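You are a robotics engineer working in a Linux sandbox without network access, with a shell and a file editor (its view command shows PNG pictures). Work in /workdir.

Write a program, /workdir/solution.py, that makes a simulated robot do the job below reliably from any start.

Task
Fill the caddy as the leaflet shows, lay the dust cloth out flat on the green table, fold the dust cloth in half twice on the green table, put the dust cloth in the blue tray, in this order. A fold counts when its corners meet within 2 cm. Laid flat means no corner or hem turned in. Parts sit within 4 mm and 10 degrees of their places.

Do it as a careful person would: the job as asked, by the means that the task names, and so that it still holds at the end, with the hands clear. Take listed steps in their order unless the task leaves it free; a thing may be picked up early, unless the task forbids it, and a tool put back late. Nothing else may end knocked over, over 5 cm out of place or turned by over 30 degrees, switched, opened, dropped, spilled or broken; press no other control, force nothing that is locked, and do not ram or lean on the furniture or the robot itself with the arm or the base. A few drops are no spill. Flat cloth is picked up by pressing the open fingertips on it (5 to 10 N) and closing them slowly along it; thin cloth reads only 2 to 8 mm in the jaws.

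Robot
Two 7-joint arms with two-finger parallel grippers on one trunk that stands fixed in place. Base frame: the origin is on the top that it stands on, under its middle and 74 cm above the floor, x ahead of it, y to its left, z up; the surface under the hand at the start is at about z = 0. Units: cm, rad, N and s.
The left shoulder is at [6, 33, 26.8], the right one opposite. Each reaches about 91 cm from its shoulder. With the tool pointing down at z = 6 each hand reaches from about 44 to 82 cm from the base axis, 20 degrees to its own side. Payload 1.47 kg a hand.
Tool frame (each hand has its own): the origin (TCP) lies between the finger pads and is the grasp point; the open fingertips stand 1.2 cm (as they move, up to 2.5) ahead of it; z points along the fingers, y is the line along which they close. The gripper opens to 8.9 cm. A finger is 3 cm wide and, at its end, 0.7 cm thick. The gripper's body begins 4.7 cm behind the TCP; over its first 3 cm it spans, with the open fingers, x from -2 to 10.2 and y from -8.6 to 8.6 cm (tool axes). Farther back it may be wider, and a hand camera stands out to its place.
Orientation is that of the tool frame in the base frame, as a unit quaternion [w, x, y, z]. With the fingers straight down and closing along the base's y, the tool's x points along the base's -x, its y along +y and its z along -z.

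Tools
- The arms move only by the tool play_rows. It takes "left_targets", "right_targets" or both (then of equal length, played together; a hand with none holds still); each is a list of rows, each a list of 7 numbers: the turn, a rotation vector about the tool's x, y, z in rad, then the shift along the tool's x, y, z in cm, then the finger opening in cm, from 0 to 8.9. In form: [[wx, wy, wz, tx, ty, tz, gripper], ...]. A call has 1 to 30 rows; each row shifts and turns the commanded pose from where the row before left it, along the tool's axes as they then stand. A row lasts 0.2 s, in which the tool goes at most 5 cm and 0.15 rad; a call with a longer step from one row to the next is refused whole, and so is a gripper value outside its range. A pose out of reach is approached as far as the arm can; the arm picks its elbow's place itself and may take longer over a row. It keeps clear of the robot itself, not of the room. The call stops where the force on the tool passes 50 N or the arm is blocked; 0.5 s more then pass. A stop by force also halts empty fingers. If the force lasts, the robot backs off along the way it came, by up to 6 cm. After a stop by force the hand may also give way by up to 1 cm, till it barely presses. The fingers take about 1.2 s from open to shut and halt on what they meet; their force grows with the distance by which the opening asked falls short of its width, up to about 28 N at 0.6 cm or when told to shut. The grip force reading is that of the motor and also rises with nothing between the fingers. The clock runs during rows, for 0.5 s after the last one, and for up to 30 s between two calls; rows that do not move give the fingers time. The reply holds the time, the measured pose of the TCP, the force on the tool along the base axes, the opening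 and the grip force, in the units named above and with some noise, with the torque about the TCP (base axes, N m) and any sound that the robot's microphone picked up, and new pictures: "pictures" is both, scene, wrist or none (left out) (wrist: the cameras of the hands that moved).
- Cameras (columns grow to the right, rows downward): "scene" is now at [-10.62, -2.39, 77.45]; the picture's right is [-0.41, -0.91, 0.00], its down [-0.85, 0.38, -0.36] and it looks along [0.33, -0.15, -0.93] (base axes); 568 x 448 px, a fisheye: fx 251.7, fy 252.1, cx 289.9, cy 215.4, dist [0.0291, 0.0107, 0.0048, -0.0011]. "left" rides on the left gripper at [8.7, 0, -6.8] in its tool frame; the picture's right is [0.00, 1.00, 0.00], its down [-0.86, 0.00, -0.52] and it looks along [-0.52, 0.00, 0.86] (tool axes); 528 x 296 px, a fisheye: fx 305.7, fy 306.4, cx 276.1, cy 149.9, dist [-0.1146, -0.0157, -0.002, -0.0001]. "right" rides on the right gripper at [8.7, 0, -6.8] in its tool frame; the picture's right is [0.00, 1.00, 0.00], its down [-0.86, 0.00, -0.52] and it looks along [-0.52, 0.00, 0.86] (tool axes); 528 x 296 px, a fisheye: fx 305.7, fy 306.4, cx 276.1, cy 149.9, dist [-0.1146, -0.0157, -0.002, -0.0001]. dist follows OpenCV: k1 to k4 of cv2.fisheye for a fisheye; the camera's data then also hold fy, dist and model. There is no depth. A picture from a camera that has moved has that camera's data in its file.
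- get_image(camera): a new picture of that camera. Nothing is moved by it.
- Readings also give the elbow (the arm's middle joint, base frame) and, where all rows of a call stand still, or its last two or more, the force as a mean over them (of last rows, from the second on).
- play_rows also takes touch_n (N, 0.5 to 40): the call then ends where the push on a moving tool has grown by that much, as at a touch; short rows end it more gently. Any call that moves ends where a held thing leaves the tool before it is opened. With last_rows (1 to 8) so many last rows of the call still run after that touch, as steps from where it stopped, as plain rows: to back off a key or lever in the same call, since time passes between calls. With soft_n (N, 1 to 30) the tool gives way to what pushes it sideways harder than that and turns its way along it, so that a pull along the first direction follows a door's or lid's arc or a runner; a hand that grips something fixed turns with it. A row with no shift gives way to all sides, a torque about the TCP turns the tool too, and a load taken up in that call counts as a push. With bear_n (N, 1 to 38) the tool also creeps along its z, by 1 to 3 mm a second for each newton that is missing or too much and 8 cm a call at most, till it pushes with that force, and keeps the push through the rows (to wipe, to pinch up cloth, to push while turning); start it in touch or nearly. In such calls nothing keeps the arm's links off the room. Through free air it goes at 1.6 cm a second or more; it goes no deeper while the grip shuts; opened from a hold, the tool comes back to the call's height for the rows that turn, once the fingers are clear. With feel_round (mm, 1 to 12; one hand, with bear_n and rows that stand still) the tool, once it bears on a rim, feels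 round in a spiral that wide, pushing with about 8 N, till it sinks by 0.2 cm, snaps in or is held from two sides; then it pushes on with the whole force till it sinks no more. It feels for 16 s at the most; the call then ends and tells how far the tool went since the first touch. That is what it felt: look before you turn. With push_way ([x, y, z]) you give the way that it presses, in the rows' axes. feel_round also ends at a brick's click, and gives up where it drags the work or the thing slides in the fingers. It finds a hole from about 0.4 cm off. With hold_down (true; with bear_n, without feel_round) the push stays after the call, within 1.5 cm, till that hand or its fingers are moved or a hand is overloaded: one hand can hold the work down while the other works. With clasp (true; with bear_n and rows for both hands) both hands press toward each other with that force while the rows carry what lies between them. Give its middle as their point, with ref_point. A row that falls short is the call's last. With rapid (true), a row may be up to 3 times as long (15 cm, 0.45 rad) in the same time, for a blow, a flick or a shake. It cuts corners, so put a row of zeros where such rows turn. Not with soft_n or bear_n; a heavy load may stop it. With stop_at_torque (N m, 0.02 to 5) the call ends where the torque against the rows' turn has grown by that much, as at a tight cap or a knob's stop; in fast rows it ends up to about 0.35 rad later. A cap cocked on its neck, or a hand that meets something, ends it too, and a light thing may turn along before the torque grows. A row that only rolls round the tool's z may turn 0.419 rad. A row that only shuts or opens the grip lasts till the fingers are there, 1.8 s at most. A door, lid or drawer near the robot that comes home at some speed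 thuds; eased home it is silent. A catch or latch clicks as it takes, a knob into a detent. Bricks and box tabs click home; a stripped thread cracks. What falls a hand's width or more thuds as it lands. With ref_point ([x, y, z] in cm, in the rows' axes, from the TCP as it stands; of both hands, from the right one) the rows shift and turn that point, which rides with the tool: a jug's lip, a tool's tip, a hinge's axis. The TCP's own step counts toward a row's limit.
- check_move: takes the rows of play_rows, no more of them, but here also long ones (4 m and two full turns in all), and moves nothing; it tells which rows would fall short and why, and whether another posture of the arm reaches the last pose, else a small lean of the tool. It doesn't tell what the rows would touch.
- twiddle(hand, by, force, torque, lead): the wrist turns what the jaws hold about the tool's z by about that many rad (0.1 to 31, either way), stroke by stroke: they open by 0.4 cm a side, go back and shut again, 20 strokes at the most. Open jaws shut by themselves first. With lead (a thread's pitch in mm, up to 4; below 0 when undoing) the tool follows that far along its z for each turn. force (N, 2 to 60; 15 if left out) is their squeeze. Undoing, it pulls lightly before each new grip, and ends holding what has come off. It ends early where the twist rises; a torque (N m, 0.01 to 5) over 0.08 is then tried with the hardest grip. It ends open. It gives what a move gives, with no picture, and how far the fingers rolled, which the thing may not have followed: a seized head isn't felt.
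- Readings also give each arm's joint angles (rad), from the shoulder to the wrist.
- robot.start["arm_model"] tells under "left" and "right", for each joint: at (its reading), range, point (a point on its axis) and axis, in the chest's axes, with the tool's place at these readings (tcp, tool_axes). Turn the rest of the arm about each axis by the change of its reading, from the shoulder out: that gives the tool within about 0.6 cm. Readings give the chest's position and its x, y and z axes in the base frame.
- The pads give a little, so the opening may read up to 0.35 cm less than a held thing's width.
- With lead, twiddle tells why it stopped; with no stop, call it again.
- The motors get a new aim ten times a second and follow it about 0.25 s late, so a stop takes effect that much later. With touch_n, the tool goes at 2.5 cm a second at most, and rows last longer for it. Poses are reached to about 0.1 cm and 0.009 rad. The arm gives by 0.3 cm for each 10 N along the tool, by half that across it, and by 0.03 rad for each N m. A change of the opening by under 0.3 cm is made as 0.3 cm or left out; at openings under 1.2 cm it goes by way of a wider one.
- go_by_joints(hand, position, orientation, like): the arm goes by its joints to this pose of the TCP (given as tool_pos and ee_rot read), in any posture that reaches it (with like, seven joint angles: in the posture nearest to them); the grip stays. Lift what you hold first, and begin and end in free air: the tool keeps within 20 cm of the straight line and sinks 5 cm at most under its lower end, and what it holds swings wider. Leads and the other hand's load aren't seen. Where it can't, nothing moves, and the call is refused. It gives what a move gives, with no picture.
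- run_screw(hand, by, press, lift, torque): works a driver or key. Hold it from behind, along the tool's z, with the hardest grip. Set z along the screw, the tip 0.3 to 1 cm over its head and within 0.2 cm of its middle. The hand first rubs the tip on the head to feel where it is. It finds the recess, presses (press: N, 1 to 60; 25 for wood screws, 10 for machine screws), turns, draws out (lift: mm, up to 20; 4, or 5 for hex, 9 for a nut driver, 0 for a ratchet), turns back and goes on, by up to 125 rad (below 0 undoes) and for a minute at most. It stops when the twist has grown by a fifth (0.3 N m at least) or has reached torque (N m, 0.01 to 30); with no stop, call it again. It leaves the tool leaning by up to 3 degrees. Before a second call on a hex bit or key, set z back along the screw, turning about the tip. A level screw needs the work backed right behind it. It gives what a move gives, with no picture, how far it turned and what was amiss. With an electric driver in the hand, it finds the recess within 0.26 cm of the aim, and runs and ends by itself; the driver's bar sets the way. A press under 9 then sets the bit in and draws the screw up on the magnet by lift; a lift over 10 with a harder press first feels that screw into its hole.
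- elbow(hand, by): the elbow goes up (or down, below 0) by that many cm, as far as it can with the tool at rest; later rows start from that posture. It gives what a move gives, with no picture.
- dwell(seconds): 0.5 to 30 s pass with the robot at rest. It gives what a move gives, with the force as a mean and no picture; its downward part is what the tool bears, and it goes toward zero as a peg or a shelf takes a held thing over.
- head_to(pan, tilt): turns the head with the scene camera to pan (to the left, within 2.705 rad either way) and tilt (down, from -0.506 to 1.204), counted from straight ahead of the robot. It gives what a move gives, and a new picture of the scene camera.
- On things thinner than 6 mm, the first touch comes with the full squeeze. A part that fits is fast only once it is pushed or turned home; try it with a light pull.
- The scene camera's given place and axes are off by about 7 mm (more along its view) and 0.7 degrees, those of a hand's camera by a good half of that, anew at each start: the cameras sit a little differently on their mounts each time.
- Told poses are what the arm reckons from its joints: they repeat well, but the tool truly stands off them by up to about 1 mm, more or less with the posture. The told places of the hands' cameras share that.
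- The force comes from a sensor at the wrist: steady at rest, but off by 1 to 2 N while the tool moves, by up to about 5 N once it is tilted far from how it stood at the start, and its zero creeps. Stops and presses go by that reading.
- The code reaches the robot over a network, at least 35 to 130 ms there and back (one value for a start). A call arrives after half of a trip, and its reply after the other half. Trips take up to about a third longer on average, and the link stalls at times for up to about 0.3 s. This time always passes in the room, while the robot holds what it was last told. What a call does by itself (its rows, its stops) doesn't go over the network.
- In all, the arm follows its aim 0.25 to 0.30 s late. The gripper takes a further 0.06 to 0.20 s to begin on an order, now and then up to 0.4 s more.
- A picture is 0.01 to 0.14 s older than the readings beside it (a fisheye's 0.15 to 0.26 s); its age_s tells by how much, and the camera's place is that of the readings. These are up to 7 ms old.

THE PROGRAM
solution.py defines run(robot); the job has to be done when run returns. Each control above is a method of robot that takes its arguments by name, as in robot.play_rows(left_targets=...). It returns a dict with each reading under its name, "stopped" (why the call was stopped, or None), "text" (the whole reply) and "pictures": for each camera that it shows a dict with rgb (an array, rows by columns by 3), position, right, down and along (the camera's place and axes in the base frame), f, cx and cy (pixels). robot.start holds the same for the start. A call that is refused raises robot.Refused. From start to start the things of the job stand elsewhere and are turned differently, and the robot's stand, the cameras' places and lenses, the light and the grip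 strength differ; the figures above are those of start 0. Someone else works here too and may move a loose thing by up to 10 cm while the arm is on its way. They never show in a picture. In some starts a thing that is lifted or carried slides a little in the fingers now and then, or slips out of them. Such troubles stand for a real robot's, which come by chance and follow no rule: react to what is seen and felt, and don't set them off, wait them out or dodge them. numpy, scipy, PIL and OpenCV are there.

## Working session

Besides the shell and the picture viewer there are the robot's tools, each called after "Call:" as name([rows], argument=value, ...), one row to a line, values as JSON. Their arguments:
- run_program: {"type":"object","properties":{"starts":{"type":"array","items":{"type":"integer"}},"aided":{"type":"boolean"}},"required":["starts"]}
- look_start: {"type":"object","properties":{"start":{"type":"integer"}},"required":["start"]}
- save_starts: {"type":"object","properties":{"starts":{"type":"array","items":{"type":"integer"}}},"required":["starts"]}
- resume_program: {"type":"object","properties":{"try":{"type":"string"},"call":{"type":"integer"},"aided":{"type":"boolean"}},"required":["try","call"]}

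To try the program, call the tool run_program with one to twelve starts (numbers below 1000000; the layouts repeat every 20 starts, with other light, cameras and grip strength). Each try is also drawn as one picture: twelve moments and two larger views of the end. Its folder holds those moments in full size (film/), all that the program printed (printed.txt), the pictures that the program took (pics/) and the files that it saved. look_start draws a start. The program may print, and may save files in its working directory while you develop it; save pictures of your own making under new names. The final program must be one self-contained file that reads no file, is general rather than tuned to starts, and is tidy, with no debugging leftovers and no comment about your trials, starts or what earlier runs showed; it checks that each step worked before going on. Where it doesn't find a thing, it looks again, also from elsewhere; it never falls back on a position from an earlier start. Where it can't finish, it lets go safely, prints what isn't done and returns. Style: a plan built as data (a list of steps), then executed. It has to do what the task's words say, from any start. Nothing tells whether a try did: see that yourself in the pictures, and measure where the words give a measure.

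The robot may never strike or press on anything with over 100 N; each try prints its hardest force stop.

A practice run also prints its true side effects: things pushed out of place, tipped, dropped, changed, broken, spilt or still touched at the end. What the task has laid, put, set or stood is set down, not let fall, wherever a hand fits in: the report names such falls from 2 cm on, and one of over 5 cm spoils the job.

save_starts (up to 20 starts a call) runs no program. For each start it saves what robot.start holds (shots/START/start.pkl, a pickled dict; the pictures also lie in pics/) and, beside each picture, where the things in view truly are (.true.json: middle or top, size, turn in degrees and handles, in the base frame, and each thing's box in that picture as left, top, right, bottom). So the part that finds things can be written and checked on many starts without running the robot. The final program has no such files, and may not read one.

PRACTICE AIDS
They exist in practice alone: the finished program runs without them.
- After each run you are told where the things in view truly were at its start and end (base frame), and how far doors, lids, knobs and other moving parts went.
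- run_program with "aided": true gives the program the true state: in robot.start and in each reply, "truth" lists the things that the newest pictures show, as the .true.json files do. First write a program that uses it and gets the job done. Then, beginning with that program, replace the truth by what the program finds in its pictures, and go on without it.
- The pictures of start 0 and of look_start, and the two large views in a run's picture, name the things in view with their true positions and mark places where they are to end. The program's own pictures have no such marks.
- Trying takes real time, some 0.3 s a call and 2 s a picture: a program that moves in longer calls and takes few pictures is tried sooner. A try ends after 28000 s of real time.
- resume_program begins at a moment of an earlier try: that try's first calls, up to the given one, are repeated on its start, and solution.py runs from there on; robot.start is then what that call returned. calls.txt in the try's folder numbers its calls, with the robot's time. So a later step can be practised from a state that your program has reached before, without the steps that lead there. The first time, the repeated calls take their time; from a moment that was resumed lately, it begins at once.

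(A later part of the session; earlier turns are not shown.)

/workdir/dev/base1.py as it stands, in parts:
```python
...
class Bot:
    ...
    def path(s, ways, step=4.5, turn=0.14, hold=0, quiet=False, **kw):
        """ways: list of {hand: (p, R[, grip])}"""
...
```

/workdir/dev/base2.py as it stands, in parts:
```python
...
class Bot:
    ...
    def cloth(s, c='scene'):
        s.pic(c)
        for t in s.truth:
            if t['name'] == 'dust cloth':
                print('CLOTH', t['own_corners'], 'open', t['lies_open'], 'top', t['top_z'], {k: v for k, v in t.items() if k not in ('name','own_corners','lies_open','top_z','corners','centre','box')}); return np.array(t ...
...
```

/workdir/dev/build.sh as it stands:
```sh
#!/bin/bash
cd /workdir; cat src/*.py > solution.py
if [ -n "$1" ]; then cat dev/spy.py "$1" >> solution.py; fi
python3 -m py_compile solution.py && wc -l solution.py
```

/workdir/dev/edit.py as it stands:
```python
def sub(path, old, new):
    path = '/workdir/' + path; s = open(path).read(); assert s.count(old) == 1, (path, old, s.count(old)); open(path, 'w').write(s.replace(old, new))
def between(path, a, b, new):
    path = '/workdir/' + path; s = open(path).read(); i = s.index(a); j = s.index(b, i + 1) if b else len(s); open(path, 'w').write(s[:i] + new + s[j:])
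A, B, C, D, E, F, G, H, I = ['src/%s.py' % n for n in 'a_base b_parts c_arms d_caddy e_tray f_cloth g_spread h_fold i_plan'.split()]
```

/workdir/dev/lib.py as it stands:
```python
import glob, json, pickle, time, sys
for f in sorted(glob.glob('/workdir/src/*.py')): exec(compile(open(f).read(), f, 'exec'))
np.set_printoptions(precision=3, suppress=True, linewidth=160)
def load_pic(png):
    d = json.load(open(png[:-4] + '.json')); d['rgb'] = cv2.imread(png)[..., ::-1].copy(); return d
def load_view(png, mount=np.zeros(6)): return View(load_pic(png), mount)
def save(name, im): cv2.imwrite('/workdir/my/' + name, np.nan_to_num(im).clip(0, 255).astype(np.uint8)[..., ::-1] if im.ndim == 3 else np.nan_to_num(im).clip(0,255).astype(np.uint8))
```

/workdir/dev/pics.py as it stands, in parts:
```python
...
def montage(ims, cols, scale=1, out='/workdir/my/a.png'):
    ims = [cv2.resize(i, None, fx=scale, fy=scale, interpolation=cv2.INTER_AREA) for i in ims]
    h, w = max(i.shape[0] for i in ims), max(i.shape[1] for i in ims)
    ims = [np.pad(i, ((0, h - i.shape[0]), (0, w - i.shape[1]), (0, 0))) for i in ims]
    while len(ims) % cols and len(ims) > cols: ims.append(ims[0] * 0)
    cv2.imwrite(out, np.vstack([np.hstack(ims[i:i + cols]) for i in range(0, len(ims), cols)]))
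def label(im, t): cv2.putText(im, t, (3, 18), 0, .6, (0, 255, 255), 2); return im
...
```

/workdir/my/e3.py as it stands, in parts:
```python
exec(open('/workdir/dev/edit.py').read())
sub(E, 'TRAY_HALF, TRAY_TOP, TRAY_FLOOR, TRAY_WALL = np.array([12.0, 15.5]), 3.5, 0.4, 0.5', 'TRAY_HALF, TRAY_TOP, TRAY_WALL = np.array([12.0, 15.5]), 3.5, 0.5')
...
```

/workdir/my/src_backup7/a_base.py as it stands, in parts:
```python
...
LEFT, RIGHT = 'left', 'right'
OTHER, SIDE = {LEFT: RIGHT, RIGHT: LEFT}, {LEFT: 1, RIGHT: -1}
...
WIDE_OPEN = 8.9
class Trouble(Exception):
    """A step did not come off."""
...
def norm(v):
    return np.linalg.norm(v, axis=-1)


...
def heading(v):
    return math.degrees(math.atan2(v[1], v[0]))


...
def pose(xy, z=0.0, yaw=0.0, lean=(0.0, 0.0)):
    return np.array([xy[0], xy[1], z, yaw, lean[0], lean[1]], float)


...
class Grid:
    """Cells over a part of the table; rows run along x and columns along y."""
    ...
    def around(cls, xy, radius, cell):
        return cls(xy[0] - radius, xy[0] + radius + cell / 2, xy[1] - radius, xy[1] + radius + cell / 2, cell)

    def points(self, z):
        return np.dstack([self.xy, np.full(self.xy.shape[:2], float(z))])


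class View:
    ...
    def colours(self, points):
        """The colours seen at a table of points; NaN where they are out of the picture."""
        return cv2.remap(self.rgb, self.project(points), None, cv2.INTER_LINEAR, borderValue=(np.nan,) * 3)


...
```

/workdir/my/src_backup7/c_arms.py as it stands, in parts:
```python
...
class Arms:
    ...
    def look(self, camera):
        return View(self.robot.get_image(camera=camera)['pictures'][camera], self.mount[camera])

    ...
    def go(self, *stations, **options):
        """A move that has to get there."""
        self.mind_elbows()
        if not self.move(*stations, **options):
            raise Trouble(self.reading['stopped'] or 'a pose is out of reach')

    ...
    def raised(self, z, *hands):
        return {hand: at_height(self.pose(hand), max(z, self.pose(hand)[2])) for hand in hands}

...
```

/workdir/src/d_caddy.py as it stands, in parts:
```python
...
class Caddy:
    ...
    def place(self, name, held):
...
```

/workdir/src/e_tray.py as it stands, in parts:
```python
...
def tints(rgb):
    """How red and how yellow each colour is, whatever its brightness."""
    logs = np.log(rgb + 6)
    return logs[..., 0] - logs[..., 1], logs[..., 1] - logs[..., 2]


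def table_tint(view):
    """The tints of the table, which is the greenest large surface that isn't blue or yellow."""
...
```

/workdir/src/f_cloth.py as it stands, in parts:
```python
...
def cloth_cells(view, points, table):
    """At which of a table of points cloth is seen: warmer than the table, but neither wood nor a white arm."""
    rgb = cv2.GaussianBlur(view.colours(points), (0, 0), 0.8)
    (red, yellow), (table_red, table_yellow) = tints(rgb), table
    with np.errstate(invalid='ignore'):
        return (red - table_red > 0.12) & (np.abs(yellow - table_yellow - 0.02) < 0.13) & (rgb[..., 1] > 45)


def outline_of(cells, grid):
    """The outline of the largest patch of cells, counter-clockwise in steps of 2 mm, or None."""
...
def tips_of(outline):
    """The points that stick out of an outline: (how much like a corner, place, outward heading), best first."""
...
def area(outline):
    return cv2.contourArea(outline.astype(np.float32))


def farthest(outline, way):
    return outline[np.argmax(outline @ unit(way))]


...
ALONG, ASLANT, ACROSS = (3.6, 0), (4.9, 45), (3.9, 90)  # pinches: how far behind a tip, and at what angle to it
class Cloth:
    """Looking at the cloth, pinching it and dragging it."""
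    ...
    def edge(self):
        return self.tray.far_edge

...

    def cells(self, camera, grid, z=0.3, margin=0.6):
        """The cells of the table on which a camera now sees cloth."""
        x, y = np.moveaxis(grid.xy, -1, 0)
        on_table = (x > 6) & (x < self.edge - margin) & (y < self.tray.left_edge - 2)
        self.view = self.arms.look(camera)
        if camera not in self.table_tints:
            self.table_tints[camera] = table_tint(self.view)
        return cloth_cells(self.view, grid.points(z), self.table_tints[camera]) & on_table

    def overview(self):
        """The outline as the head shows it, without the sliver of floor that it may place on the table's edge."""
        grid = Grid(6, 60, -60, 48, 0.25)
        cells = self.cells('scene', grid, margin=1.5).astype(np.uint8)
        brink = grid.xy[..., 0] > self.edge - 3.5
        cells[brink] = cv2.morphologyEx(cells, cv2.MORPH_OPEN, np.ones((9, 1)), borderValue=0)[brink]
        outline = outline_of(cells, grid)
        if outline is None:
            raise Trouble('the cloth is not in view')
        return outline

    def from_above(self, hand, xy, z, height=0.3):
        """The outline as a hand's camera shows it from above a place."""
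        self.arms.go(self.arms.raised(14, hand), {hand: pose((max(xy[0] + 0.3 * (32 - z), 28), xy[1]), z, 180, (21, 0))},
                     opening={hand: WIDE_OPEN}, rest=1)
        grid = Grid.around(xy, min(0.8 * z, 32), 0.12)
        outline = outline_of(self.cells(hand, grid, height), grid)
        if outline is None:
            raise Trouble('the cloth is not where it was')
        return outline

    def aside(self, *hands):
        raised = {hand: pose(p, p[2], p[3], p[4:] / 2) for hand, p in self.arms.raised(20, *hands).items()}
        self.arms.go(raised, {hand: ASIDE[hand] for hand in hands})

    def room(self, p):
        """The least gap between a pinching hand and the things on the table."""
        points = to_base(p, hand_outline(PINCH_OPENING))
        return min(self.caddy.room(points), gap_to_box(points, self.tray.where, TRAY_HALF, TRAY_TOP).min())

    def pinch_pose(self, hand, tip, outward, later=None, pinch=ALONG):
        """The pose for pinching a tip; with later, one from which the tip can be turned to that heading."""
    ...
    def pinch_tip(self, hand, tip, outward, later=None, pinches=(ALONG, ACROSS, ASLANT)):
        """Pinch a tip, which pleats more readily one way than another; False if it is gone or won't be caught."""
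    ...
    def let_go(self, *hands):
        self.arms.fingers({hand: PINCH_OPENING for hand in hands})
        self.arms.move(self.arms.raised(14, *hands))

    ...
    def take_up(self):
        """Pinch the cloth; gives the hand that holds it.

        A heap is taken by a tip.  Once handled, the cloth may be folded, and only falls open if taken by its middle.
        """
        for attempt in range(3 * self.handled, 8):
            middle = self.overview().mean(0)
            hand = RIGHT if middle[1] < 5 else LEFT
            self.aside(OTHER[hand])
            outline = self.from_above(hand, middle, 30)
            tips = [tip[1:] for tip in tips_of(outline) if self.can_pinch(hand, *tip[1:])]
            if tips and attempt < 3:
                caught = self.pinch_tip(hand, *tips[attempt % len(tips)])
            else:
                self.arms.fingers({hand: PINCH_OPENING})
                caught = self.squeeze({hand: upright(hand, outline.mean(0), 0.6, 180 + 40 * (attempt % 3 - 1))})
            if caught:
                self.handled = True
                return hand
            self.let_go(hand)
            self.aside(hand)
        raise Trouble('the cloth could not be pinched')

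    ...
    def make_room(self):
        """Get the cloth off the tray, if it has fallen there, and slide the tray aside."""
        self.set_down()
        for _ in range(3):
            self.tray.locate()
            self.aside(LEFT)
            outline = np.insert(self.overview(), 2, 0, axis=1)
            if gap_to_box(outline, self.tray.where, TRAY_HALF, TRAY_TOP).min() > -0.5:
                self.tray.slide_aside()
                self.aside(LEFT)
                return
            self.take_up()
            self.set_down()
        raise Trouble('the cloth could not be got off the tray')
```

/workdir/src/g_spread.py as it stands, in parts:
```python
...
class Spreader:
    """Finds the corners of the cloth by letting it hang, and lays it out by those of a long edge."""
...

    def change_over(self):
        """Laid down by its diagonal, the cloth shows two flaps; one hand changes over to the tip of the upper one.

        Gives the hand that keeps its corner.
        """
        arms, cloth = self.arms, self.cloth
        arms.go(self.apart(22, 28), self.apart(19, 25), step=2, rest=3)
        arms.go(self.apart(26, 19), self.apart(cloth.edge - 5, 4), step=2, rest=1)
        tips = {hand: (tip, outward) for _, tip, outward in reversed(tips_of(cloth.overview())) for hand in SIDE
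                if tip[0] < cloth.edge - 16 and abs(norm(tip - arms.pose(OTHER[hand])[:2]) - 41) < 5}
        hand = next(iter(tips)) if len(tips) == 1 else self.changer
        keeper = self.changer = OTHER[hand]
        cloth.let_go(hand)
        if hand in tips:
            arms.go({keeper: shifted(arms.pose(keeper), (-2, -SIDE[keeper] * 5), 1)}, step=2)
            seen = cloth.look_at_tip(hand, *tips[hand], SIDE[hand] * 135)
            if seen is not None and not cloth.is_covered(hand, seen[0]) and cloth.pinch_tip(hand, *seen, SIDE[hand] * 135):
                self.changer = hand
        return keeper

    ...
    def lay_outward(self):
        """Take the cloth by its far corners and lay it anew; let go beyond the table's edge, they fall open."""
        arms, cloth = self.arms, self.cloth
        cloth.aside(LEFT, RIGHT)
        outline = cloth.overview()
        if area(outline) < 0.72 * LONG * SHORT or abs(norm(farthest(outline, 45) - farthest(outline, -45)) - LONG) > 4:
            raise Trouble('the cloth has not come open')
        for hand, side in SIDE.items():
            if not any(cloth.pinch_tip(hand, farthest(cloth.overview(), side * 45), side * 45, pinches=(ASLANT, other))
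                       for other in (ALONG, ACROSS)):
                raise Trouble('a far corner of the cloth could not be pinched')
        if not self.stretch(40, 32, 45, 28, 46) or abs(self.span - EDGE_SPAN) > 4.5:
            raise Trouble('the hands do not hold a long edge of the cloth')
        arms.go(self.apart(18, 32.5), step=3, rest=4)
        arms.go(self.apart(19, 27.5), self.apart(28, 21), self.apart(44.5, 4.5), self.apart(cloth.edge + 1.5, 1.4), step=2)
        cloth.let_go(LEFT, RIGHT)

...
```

View /workdir/runs/068_start217/film.png

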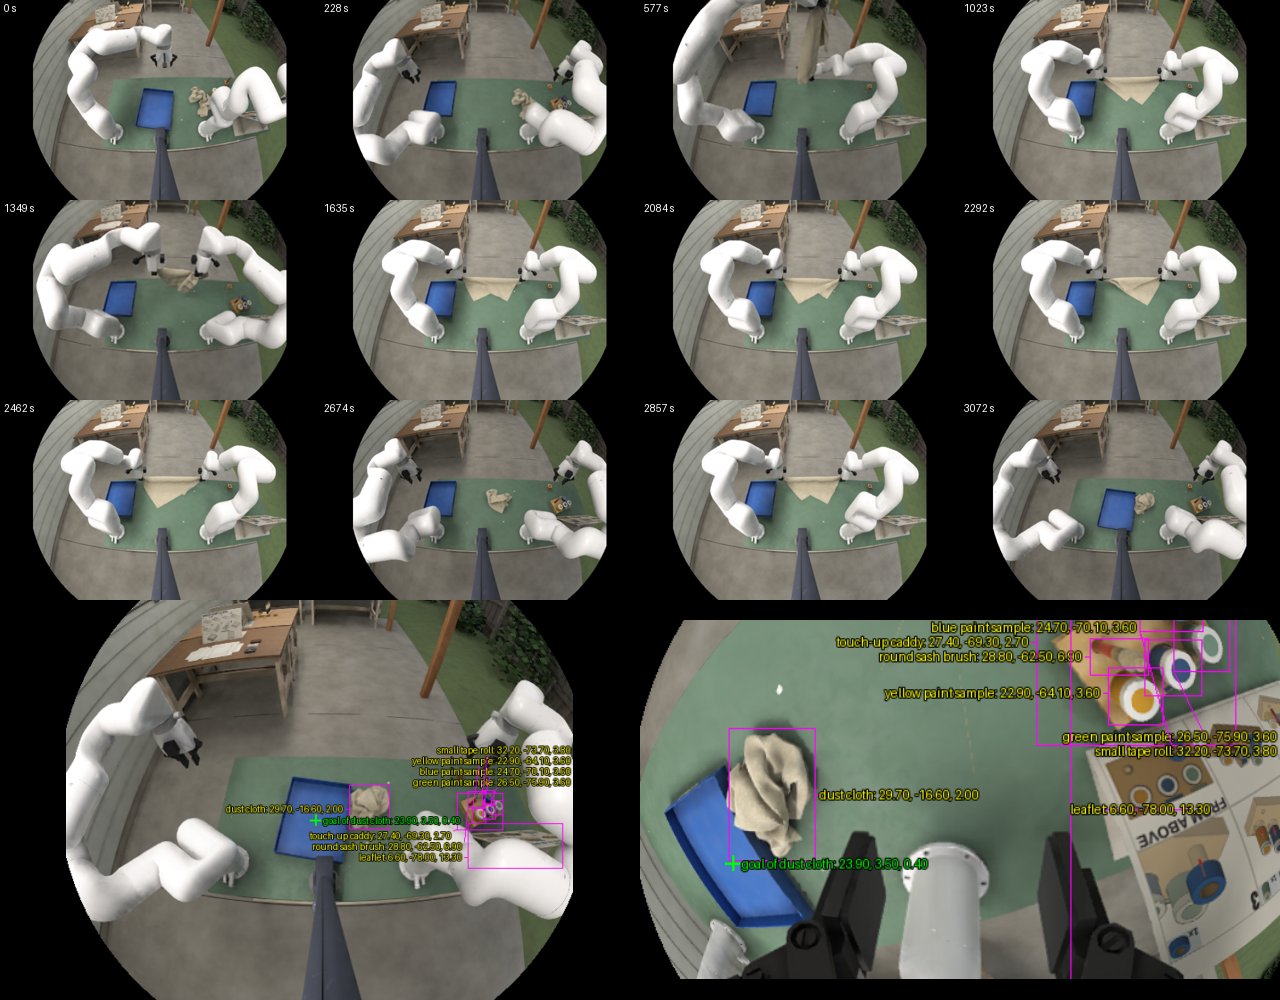

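```bash
cd /workdir; cat > my/h1.py <<'EOF'
exec(open('/workdir/dev/lib.py').read())
import sys; sys.path.insert(0, '/workdir/dev')
from pics import montage, label
ims = []; table = None
for n in (148, 169, 223, 250, 280, 296, 301, 372):
    v = load_view('/workdir/runs/068_start217/pics/%03d_scene.png' % n)
    if table is None: table = table_tint(v)
    grid = Grid(6, 60, -60, 48, 0.25)
    rgb = v.colours(grid.points(0.3)); c = cloth_cells(v, grid.points(0.3), table)
    im = np.nan_to_num(rgb)[::-1, ::-1, ::-1].clip(0, 255).astype(np.uint8).copy(); m = im.copy(); m[c[::-1, ::-1]] = (255, 0, 255)
    ims.append(label(np.vstack([im, m]), str(n)))
    red, yellow = tints(cv2.GaussianBlur(rgb, (0, 0), 0.8)); sel = (red - table[0] > 0.12) & (np.abs(grid.xy[..., 1] + 8) < 18) & (grid.xy[..., 0] < 50) & (grid.xy[..., 0] > 25)
    print(n, 'table', np.round(table, 3), 'own', np.round(table_tint(v), 3), 'warm: red', np.percentile(red[sel], (10, 50, 90)), 'yellow', np.percentile(yellow[sel], (10, 50, 90)))
montage(ims, 4, 0.9)
EOF
python3 my/h1.py
```

```text
148 table [-0.142  0.164] own [-0.142  0.164] warm: red [-0.012 -0.001  0.   ] yellow [0.002 0.014 0.052]
169 table [-0.142  0.164] own [-0.13   0.156] warm: red [-0.012 -0.001  0.   ] yellow [0.002 0.015 0.05 ]
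223 table [-0.142  0.164] own [-0.125  0.148] warm: red [-0.002 -0.     0.001] yellow [-0.001  0.     0.004]
250 table [-0.142  0.164] own [-0.123  0.146] warm: red [-0.002 -0.     0.001] yellow [-0.001  0.     0.003]
280 table [-0.142  0.164] own [-0.122  0.143] warm: red [-0.002 -0.     0.001] yellow [-0.001  0.     0.003]
296 table [-0.142  0.164] own [-0.141  0.167] warm: red [-0.003  0.     0.007] yellow [-0.     0.009  0.113]
301 table [-0.142  0.164] own [-0.142  0.167] warm: red [-0.003  0.     0.007] yellow [-0.     0.009  0.114]
372 table [-0.142  0.164] own [-0.144  0.168] warm: red [-0.003  0.     0.003] yellow [0.    0.021 0.113]
```

View /workdir/my/a.png

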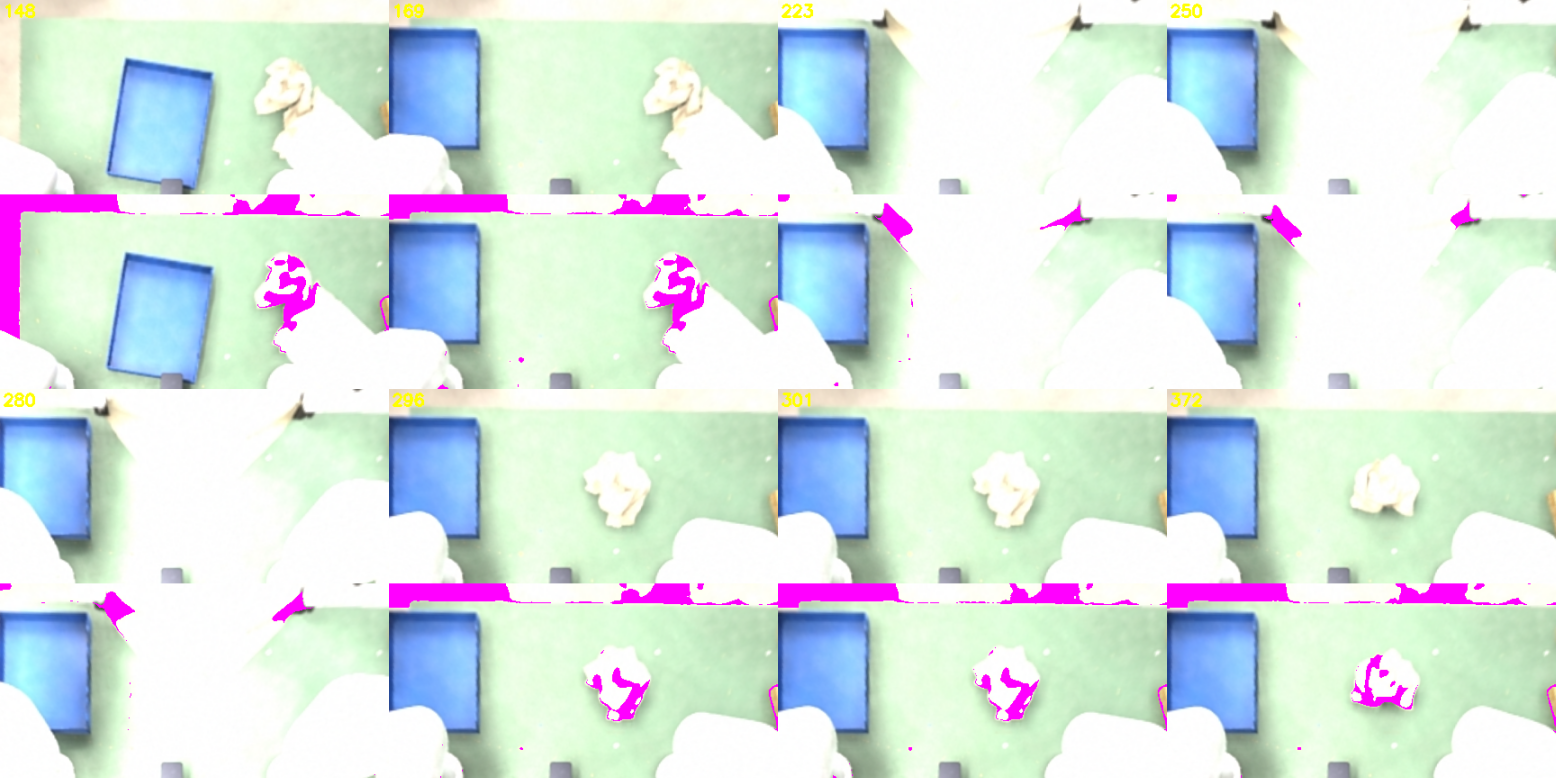

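Call:
save_starts(starts=[300,301,302,303,304,305,306,307,308,309,310,311,312,313,314,315,316,317,318,319])

```text
shots/300: start.pkl, pics/000_scene.true.json, pics/000_right.true.json, pics/000_left.true.json
shots/301: start.pkl, pics/000_scene.true.json, pics/000_right.true.json, pics/000_left.true.json
shots/302: start.pkl, pics/000_scene.true.json, pics/000_right.true.json, pics/000_left.true.json
shots/303: start.pkl, pics/000_scene.true.json, pics/000_right.true.json, pics/000_left.true.json
shots/304: start.pkl, pics/000_scene.true.json, pics/000_right.true.json, pics/000_left.true.json
shots/305: start.pkl, pics/000_scene.true.json, pics/000_right.true.json, pics/000_left.true.json
shots/306: start.pkl, pics/000_scene.true.json, pics/000_right.true.json, pics/000_left.true.json
shots/307: start.pkl, pics/000_scene.true.json, pics/000_right.true.json, pics/000_left.true.json
shots/308: start.pkl, pics/000_scene.true.json, pics/000_right.true.json, pics/000_left.true.json
shots/309: start.pkl, pics/000_scene.true.json, pics/000_right.true.json, pics/000_left.true.json
shots/310: start.pkl, pics/000_scene.true.json, pics/000_right.true.json, pics/000_left.true.json
shots/311: start.pkl, pics/000_scene.true.json, pics/000_right.true.json, pics/000_left.true.json
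shots/312: start.pkl, pics/000_scene.true.json, pics/000_right.true.json, pics/000_left.true.json
shots/313: start.pkl, pics/000_scene.true.json, pics/000_right.true.json, pics/000_left.true.json
shots/314: start.pkl, pics/000_scene.true.json, pics/000_right.true.json, pics/000_left.true.json
shots/315: start.pkl, pics/000_scene.true.json, pics/000_right.true.json, pics/000_left.true.json
shots/316: start.pkl, pics/000_scene.true.json, pics/000_right.true.json, pics/000_left.true.json
shots/317: start.pkl, pics/000_scene.true.json, pics/000_right.true.json, pics/000_left.true.json
shots/318: start.pkl, pics/000_scene.true.json, pics/000_right.true.json, pics/000_left.true.json
shots/319: start.pkl, pics/000_scene.true.json, pics/000_right.true.json, pics/000_left.true.json
```

```bash
cd /workdir; ls shots | wc -l; cat runs/068_start217/pics/223_scene.json | head -c 900; echo; python3 - <<'EOF'
import sys; sys.path.insert(0, '/workdir/dev')
from pics import montage, label
import cv2
P = '/workdir/runs/068_start217/pics/%s.png'
montage([label(cv2.imread(P % n), n) for n in ('000_scene', '117_scene', '223_scene', '172_right', '175_right', '152_left')], 3, 0.9)
EOF
```

```text
40
{"position": [-8.94, -0.0, 78.43], "right": [-0.0002, -1.0, 0.0], "down": [-0.8671, 0.0002, -0.4982], "along": [0.4982, -0.0001, -0.8671], "f": 251.7, "cx": 289.9, "cy": 215.4, "fy": 252.1, "dist": [0.0291, 0.0107, 0.0048, -0.0011], "model": "fisheye", "age_s": 0.183}
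```

View /workdir/my/a.png

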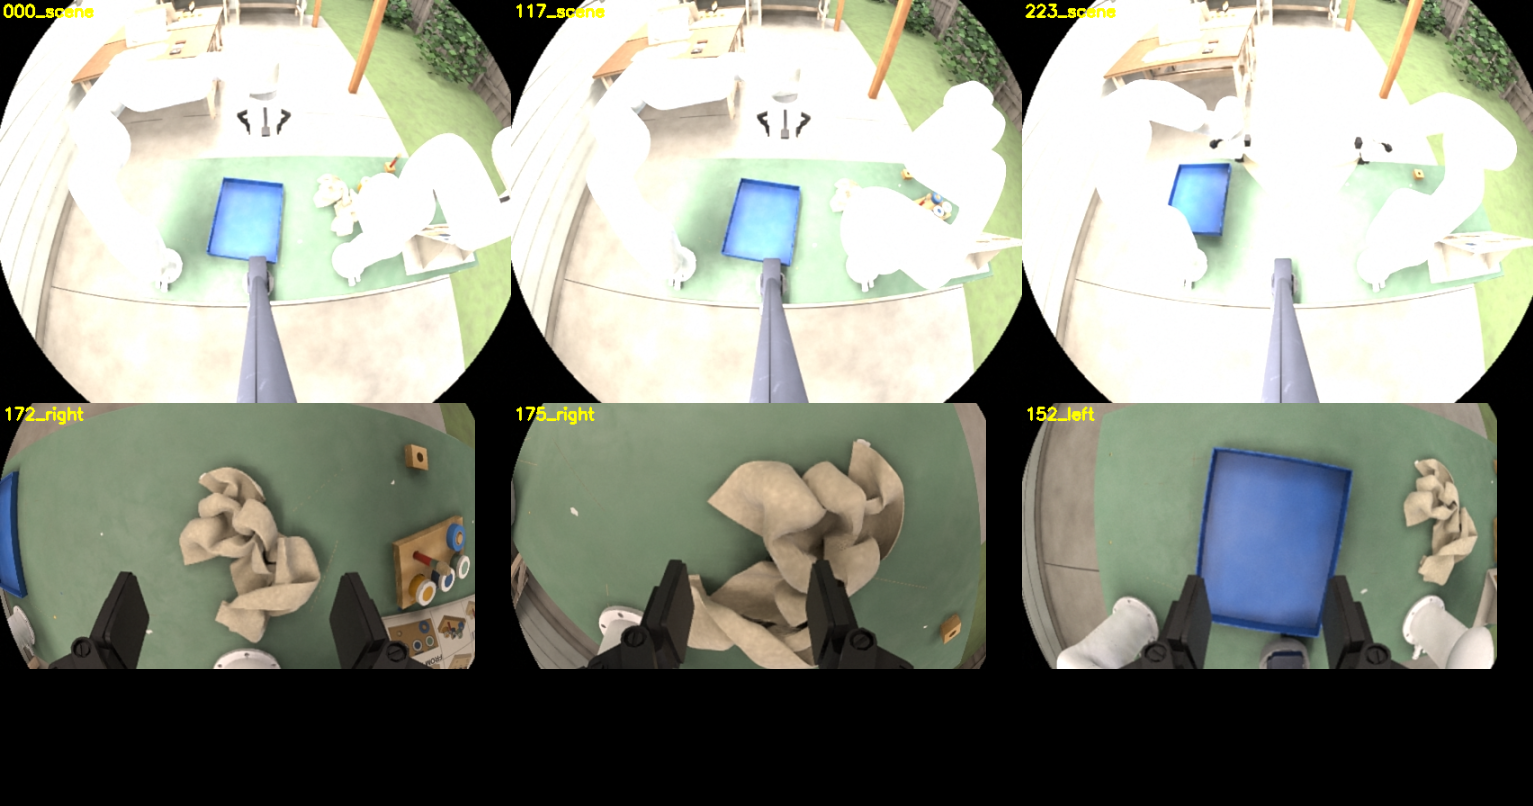

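```bash
cd /workdir; cat > my/h2.py <<'EOF'
import glob, cv2, numpy as np, re
seen = {}
for d in glob.glob('/workdir/shots/*') + glob.glob('/workdir/runs/*'):
    n = int(re.findall(r'\d+', d)[-1])
    if n in seen: continue
    fs = [d + '/pics/000_%s.png' % c for c in ('scene', 'left', 'right')]
    ims = [cv2.imread(f) if glob.glob(f) else None for f in fs]
    if any(i is None for i in ims): continue
    r = []
    for i in ims:
        g = i[..., 1][i.max(-1) > 3]; r.append((int(np.median(g)), round(float((g > 250).mean()), 2)))
    seen[n] = r
print(len(seen))
for k, c in enumerate(('scene', 'left', 'right')):
    s = sorted(seen, key=lambda n: -seen[n][k][0])
    print(c, 'bright', [(n, *seen[n][k]) for n in s[:9]], 'dark', [(n, *seen[n][k]) for n in s[-6:]], 'median', seen[s[len(s) // 2]][k])
EOF
python3 my/h2.py
```

```text
91
scene bright [(217, 254, 0.59), (14, 140, 0.09), (49, 140, 0.12), (28, 138, 0.09), (66, 137, 0.11), (116, 134, 0.07), (40, 133, 0.1), (139, 130, 0.11), (115, 130, 0.09)] dark [(303, 94, 0.01), (214, 94, 0.0), (318, 93, 0.0), (319, 93, 0.0), (11, 92, 0.0), (90, 90, 0.0)] median (113, 0.05)
left bright [(58, 159, 0.0), (217, 159, 0.0), (76, 155, 0.0), (86, 143, 0.0), (316, 142, 0.0), (106, 142, 0.0), (84, 142, 0.0), (17, 138, 0.0), (69, 138, 0.0)] dark [(314, 105, 0.0), (67, 105, 0.0), (52, 103, 0.0), (87, 103, 0.0), (110, 101, 0.0), (11, 94, 0.0)] median (121, 0.0)
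right bright [(317, 135, 0.0), (96, 128, 0.0), (28, 127, 0.0), (7, 126, 0.0), (128, 126, 0.0), (115, 123, 0.0), (76, 122, 0.0), (17, 121, 0.0), (9, 121, 0.01)] dark [(24, 91, 0.0), (12, 87, 0.0), (60, 87, 0.0), (2, 86, 0.0), (90, 86, 0.0), (33, 84, 0.0)] median (105, 0.0)
```

```bash
cd /workdir; cat > my/h3.py <<'EOF'
import glob, cv2, numpy as np, re
out = []
for d in sorted(glob.glob('/workdir/runs/06[14678]*')):
    v = [(np.mean(cv2.imread(f).min(-1) > 245)) for f in glob.glob(d + '/pics/*_scene.png')]
    h = [(np.mean(cv2.imread(f).min(-1) > 245)) for f in sorted(glob.glob(d + '/pics/*_left.png'))[::3] + sorted(glob.glob(d + '/pics/*_right.png'))[::3]]
    if v: out.append((d[-12:], round(min(v), 2), round(max(v), 2), round(max(h), 2)))
print([(a, float(b), float(c), float(e)) for a, b, c, e in out])
EOF
python3 my/h3.py
```

```text
[('/061_start81', 0.0, 0.01, 0.0), ('/061_start84', 0.0, 0.0, 0.01), ('/061_start86', 0.02, 0.07, 0.07), ('/061_start87', 0.03, 0.07, 0.0), ('/061_start90', 0.0, 0.0, 0.0), ('/061_start96', 0.0, 0.0, 0.01), ('064_start101', 0.03, 0.1, 0.01), ('064_start104', 0.0, 0.02, 0.03), ('064_start106', 0.0, 0.01, 0.02), ('064_start107', 0.03, 0.09, 0.01), ('064_start110', 0.03, 0.07, 0.01), ('064_start116', 0.03, 0.08, 0.03), ('066_start104', 0.0, 0.02, 0.05), ('066_start112', 0.03, 0.06, 0.02), ('066_start113', 0.0, 0.0, 0.05), ('066_start115', 0.07, 0.13, 0.07), ('066_start118', 0.02, 0.07, 0.03), ('/066_start86', 0.02, 0.08, 0.06), ('067_start122', 0.02, 0.05, 0.06), ('067_start125', 0.0, 0.01, 0.01), ('067_start126', 0.0, 0.01, 0.01), ('067_start128', 0.0, 0.0, 0.0), ('067_start139', 0.05, 0.09, 0.0), ('/067_start86', 0.02, 0.07, 0.06), ('068_start200', 0.0, 0.0, 0.02), ('068_start203', 0.0, 0.0, 0.0), ('068_start209', 0.01, 0.03, 0.0), ('068_start211',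 0.02, 0.05, 0.01), ('068_start214', 0.0, 0.0, 0.03), ('068_start217', 0.27, 0.6, 0.07)]
```

```bash
cd /workdir; cat > dev/stages.py <<'EOF'
# stages.py RUN [starts]: the inspection pictures (flat, fold 1, free end, fold 2, tray) of the last attempt of each start
exec(open('/workdir/dev/lib.py').read())
sys.path.insert(0, '/workdir/dev')
from pics import montage, label
ims = []
for d in sorted(glob.glob('/workdir/runs/%s_*' % sys.argv[1])):
    if sys.argv[2:] and d.split('start')[-1] not in sys.argv[2:]: continue
    fs = sorted(glob.glob(d + '/pics/*.png'), key=lambda f: int(f.split('/')[-1].split('_')[0]))
    P = [(f, json.load(open(f[:-4] + '.json'))) for f in fs]
    k = max((i for i in range(3, len(P) - 1) if 'left' in P[i - 1][0] and 'right' in P[i][0] and 'left' in P[i + 1][0]
             and int(P[i][0].split('/')[-1].split('_')[0]) - int(P[i - 1][0].split('/')[-1].split('_')[0]) == 1), default=None)
    if k is None: continue
    z = [p['position'][2] for f, p in P]
    tray = max(i for i in range(k + 1, len(P)) if 'left' in P[i][0] and abs(z[i] - z[k + 1] - 2) < 0.5)
    for name, i, r, h in (('flat', k - 3, 26, .3), ('fold1', k - 2, 19, .4), ('free', k, 13, .3), ('fold2', k + 1, 14, .8), ('tray', tray, 18, 1.2)):
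        v = load_view(P[i][0]); table = table_tint(v)
        g = Grid(12, 53 if name != 'tray' else 50, -34, 44, 0.15); o = outline_of(cloth_cells(v, g.points(h), table), g) if name != 'free' else None
        c = (47, -6) if o is None else (o.min(0) + o.max(0)) / 2
        g = Grid.around(c, r, r / 150)
        im = np.nan_to_num(v.colours(g.points(h)))[::-1, ::-1, ::-1].clip(0, 255).astype(np.uint8)[:300, :300].copy()
        ims.append(label(im, d.split('start')[-1] + ' ' + name))
montage(ims, 5)
EOF
python3 dev/stages.py 068 200 203 209 211 214
```

```text
(no output)
```

View /workdir/my/a.png

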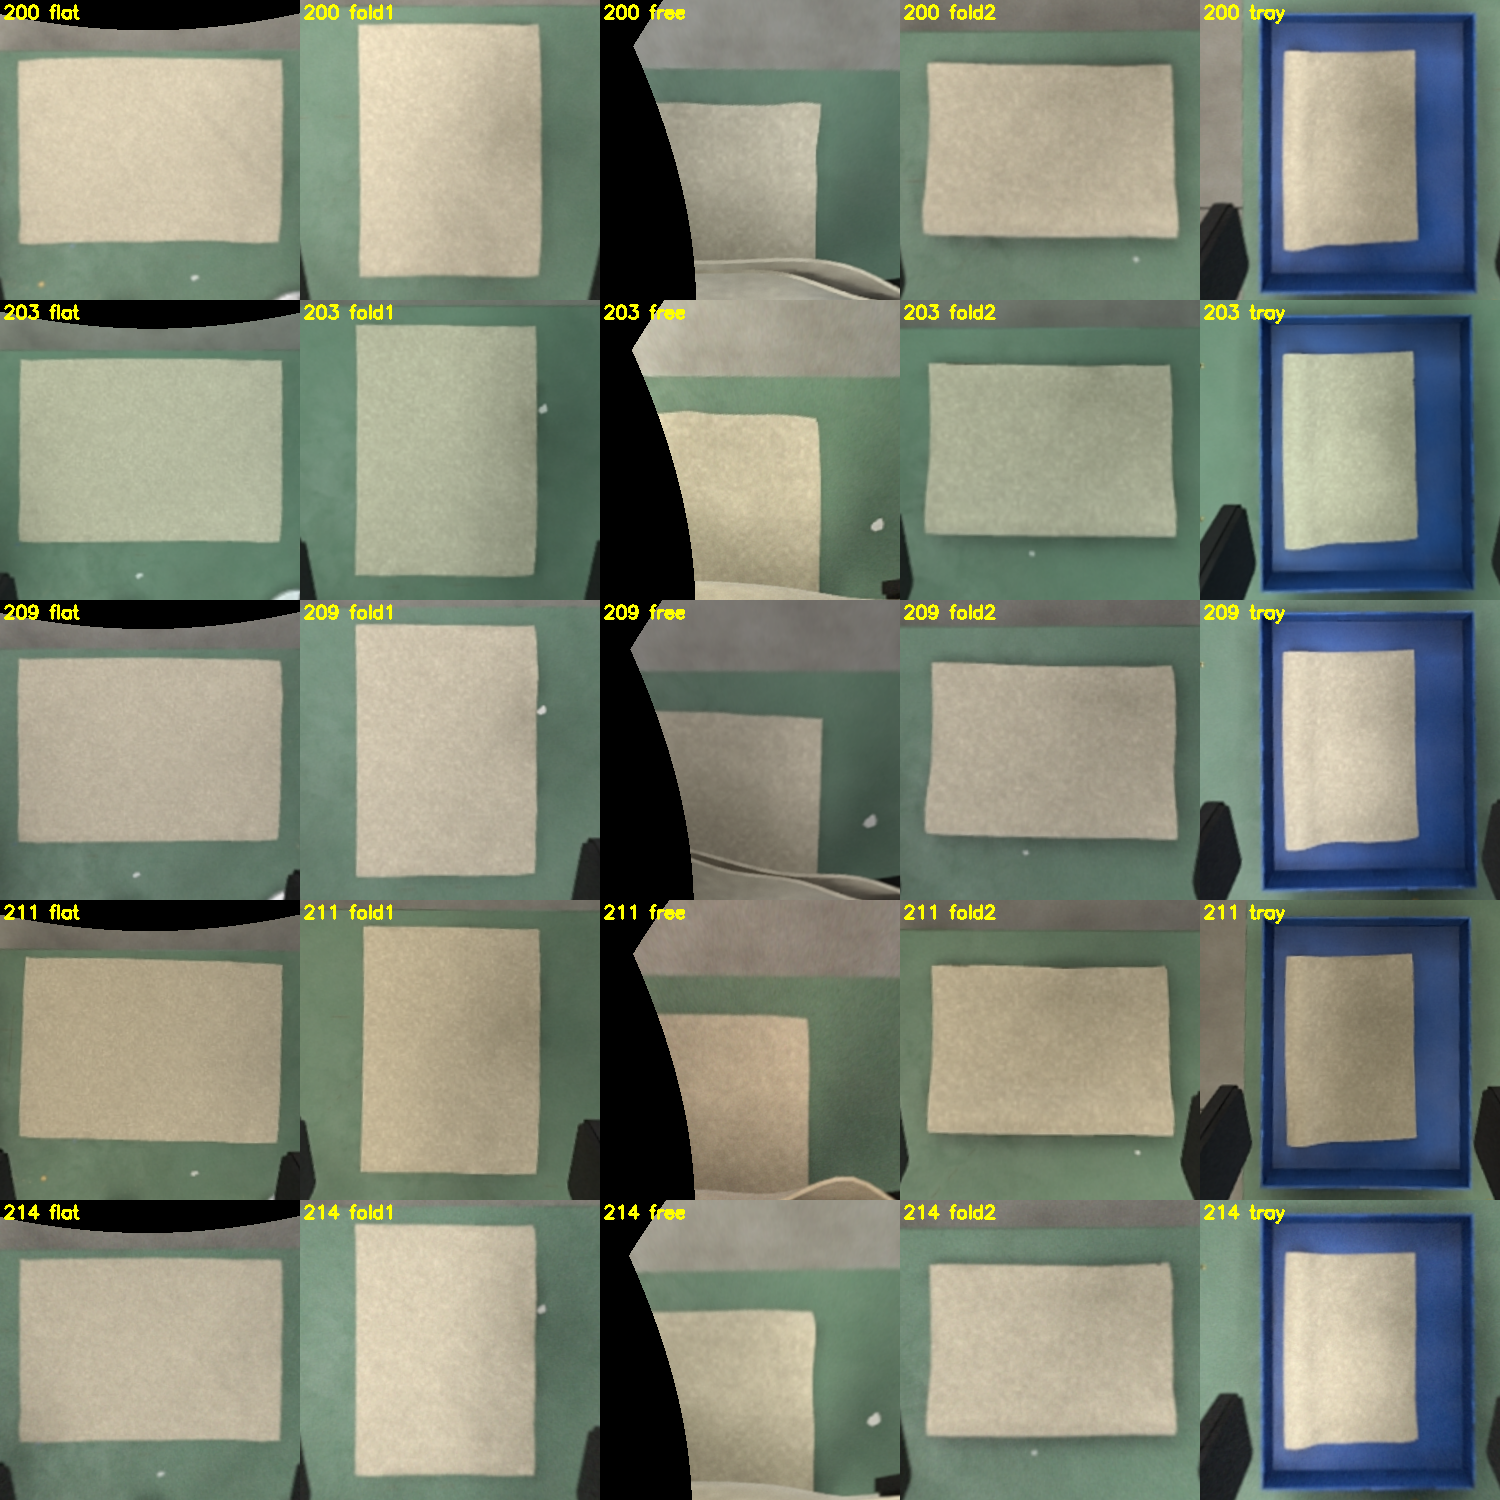

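```bash
cd /workdir; cat > my/e4.py <<'EOF'
exec(open('/workdir/dev/edit.py').read())
between(F, '    def cells(self, camera, grid', '    def aside(self', '''    def cells(self, camera, grid, z=0.3, margin=0.6):
        """The cells of the table on which a camera now sees cloth; none if its picture is washed out."""
        x, y = np.moveaxis(grid.xy, -1, 0)
        on_table = (x > 6) & (x < self.edge - margin) & (y < self.tray.left_edge - 2)
        self.view = self.arms.look(camera)
        if camera == 'scene' and np.mean(self.view.rgb.min(-1) > 245) > 0.2:
            return np.zeros_like(on_table)
        if camera not in self.table_tints:
            self.table_tints[camera] = table_tint(self.view)
        return cloth_cells(self.view, grid.points(z), self.table_tints[camera]) & on_table

    def on_whole_table(self, camera):
        """The outline, or None, without the sliver of floor that a far camera may place on the table's edge."""
        grid = Grid(6, 60, -60, 48, 0.25)
        cells = self.cells(camera, grid, margin=1.5).astype(np.uint8)
        brink = grid.xy[..., 0] > self.edge - 3.5
        cells[brink] = cv2.morphologyEx(cells, cv2.MORPH_OPEN, np.ones((9, 1)), borderValue=0)[brink]
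        return outline_of(cells, grid)

    def hover(self, hand, xy, z):
        station = pose((max(xy[0] + 0.3 * (32 - z), 28), xy[1]), z, 180, (21, 0))
        self.arms.go(self.arms.raised(14, hand), {hand: station}, opening={hand: WIDE_OPEN}, rest=1)

    def overview(self, free_hand):
        """The outline as the head shows it or, failing that, as a hand does from high up."""
        outline = self.on_whole_table('scene')
        if outline is None:
            self.hover(free_hand, (self.edge - 17, self.centre), 47)
            outline = self.on_whole_table(free_hand)
        if outline is None:
            raise Trouble('the cloth is not in view')
        return outline

    def from_above(self, hand, xy, z, height=0.3):
        """The outline as a hand's camera shows it from above a place."""
        self.hover(hand, xy, z)
        grid = Grid.around(xy, min(0.8 * z, 32), 0.12)
        outline = outline_of(self.cells(hand, grid, height), grid)
        if outline is None:
            raise Trouble('the cloth is not where it was')
        return outline

''')
sub(F, 'middle = self.overview().mean(0)', 'middle = self.overview(LEFT).mean(0)')
sub(F, 'outline = np.insert(self.overview(), 2, 0, axis=1)', 'outline = np.insert(self.overview(LEFT), 2, 0, axis=1)')
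sub(G, '''        tips = {hand: (tip, outward) for _, tip, outward in reversed(tips_of(cloth.overview())) for hand in SIDE
                if tip[0] < cloth.edge - 16 and abs(norm(tip - arms.pose(OTHER[hand])[:2]) - 41) < 5}
        hand = next(iter(tips)) if len(tips) == 1 else self.changer
        keeper = self.changer = OTHER[hand]
        cloth.let_go(hand)
''', '''        outline = cloth.on_whole_table('scene')
        tips = {} if outline is None else self.flaps(outline)
        hand = next(iter(tips)) if len(tips) == 1 else self.changer
        keeper = self.changer = OTHER[hand]
        cloth.let_go(hand)
        if outline is None:
            tips = self.flaps(cloth.overview(hand))
''')
sub(G, '''    def change_over(self):''', '''    def flaps(self, outline):
        """For each hand, the tip that lies about a long edge from the other hand, and its outward heading."""
        return {hand: (tip, outward) for _, tip, outward in reversed(tips_of(outline)) for hand in SIDE
                if tip[0] < self.cloth.edge - 16 and abs(norm(tip - self.arms.pose(OTHER[hand])[:2]) - 41) < 5}

    def change_over(self):''')
sub(G, '        outline = cloth.overview()\n', '        outline = cloth.overview(LEFT)\n')
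sub(G, 'farthest(cloth.overview(), side * 45)', 'farthest(cloth.overview(hand), side * 45)')
EOF
python3 my/e4.py; grep -n "overview" src/*.py; dev/build.sh
python3 - <<'EOF'
exec(open('/workdir/dev/lib.py').read())
sys.path.insert(0, '/workdir/dev')
from pics import montage, label
d = '/workdir/runs/068_start214'
fs = sorted(glob.glob(d + '/pics/*left.png'), key=lambda f: int(f.split('/')[-1].split('_')[0]))
hi = [i for i, f in enumerate(fs) if json.load(open(f[:-4] + '.json'))['position'][2] > 50]
print([fs[i].split('/')[-1] for i in hi])
k = [i for i in hi if i - 1 in hi and i + 1 not in hi and 40 < json.load(open(fs[i + 1][:-4] + '.json'))['position'][2] < 43]
print([fs[i].split('/')[-1] for i in k])
montage([label(cv2.imread(fs[j]), fs[j].split('/')[-1]) for i in k[:1] for j in (i, i + 1)], 2, 1.4)
EOF
```

```text
src/f_cloth.py:147:    def overview(self, free_hand):
src/f_cloth.py:289:            middle = self.overview(LEFT).mean(0)
src/f_cloth.py:327:            outline = np.insert(self.overview(LEFT), 2, 0, axis=1)
src/g_spread.py:118:            tips = self.flaps(cloth.overview(hand))
src/g_spread.py:162:        outline = cloth.overview(LEFT)
src/g_spread.py:166:            if not any(cloth.pinch_tip(hand, farthest(cloth.overview(hand), side * 45), side * 45, pinches=(ASLANT, other))
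1816 solution.py
['249_left.png', '274_left.png', '284_left.png', '287_left.png', '488_left.png', '512_left.png', '522_left.png', '525_left.png']
['287_left.png', '525_left.png']
```

View /workdir/my/a.png

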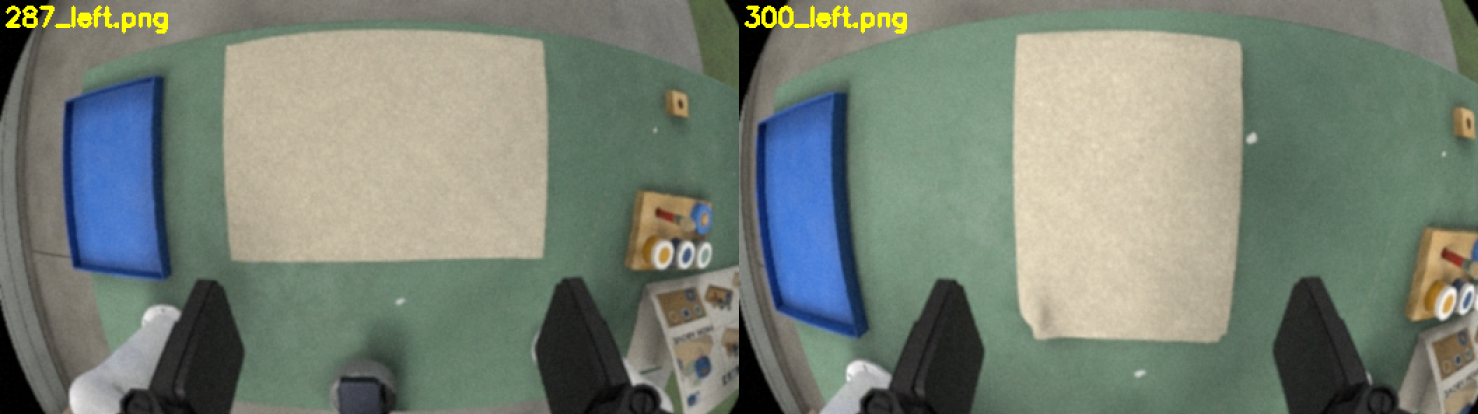

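```bash
cd /workdir; cat > my/e5.py <<'EOF'
exec(open('/workdir/dev/edit.py').read())
sub(G, '''            if not any(cloth.pinch_tip(hand, farthest(cloth.overview(hand), side * 45), side * 45, pinches=(ASLANT, other))
                       for other in (ALONG, ACROSS)):''', '''            outward = side * 45
            if not any(cloth.pinch_tip(hand, farthest(cloth.overview(hand), outward), outward, pinches=(ASLANT, other))
                       for other in (ALONG, ACROSS)):''')
EOF
python3 my/e5.py; dev/build.sh; cat > my/h4.py <<'EOF'
exec(open('/workdir/dev/lib.py').read())
sys.path.insert(0, '/workdir/dev')
from pics import montage, label
class O: pass
ims = []
def test(scene, hand_pic, hand):
    arms = O(); tray = O(); tray.far_edge = 54; tray.left_edge = 50; tray.where = pose((33, 42), 0, 90); caddy = O(); caddy.where = pose((27, -69), 0, 100)
    moves = []
    arms.look = lambda cam: load_view(scene if cam == 'scene' else hand_pic)
    arms.go = lambda *s, **k: moves.append(s[-1]); arms.raised = lambda z, h: {}
    arms.pose = lambda h: pose((49, -5 + SIDE[h] * 25.5), 6)
    c = Cloth(arms, caddy, tray); o = c.overview(hand)
    print(hand_pic[-28:], moves, 'area %.0f' % area(o), o.mean(0), Spreader(c).flaps(o))
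    g = Grid(6, 60, -60, 48, 0.25); im = np.nan_to_num(c.view.colours(g.points(.3))).clip(0, 255).astype(np.uint8)[..., ::-1].copy()
    cv2.polylines(im, [((o - g.origin) / g.cell)[:, ::-1].astype(np.int32)], True, (255, 0, 255), 1); ims.append(im[::-1, ::-1].copy())
R = '/workdir/runs/068_start%d/pics/%s.png'
s = R % (217, '223_scene')
test(s, R % (217, '152_left'), LEFT); test(s, R % (217, '172_right'), RIGHT); test(s, R % (217, '304_right'), RIGHT)
test(s, R % (214, '249_left'), LEFT); test(s, R % (214, '274_left'), LEFT); test(s, R % (214, '488_left'), LEFT)
f = sorted(glob.glob('/workdir/runs/068_start214/pics/2*_scene.png'))
for x in f[:3]: test(x, x, LEFT)
montage(ims, 3)
EOF
python3 my/h4.py
```

```text
1817 solution.py
8_start217/pics/152_left.png [{'left': array([ 32.5,  -7.5,  47. , 180. ,  21. ,   0. ])}] area 378 [ 27.916 -33.661] {}
_start217/pics/172_right.png [{'right': array([ 32.5,  -7.5,  47. , 180. ,  21. ,   0. ])}] area 304 [ 29.088 -31.946] {}
_start217/pics/304_right.png [{'right': array([ 32.5,  -7.5,  47. , 180. ,  21. ,   0. ])}] area 220 [ 31.819 -14.387] {'right': (array([ 22.916, -12.191]), 142.46012665460802)}
8_start214/pics/249_left.png [{'left': array([ 32.5,  -7.5,  47. , 180. ,  21. ,   0. ])}] area 1326 [36.286 -4.277] {}
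8_start214/pics/274_left.png [{'left': array([ 32.5,  -7.5,  47. , 180. ,  21. ,   0. ])}] area 1008 [41.091 -3.001] {}
8_start214/pics/488_left.png [{'left': array([ 32.5,  -7.5,  47. , 180. ,  21. ,   0. ])}] area 1361 [36.35  -4.197] {}
_start214/pics/220_scene.png [] area 733 [44.139 -5.596] {'left': (array([31.661,  1.937]), 179.11952051602168), 'right': (array([ 29.091, -13.999]), -172.5066174375745)}
_start214/pics/251_scene.png [] area 1395 [36.299 -5.432] {}
_start214/pics/252_scene.png [] area 1395 [36.289 -5.428] {}
```

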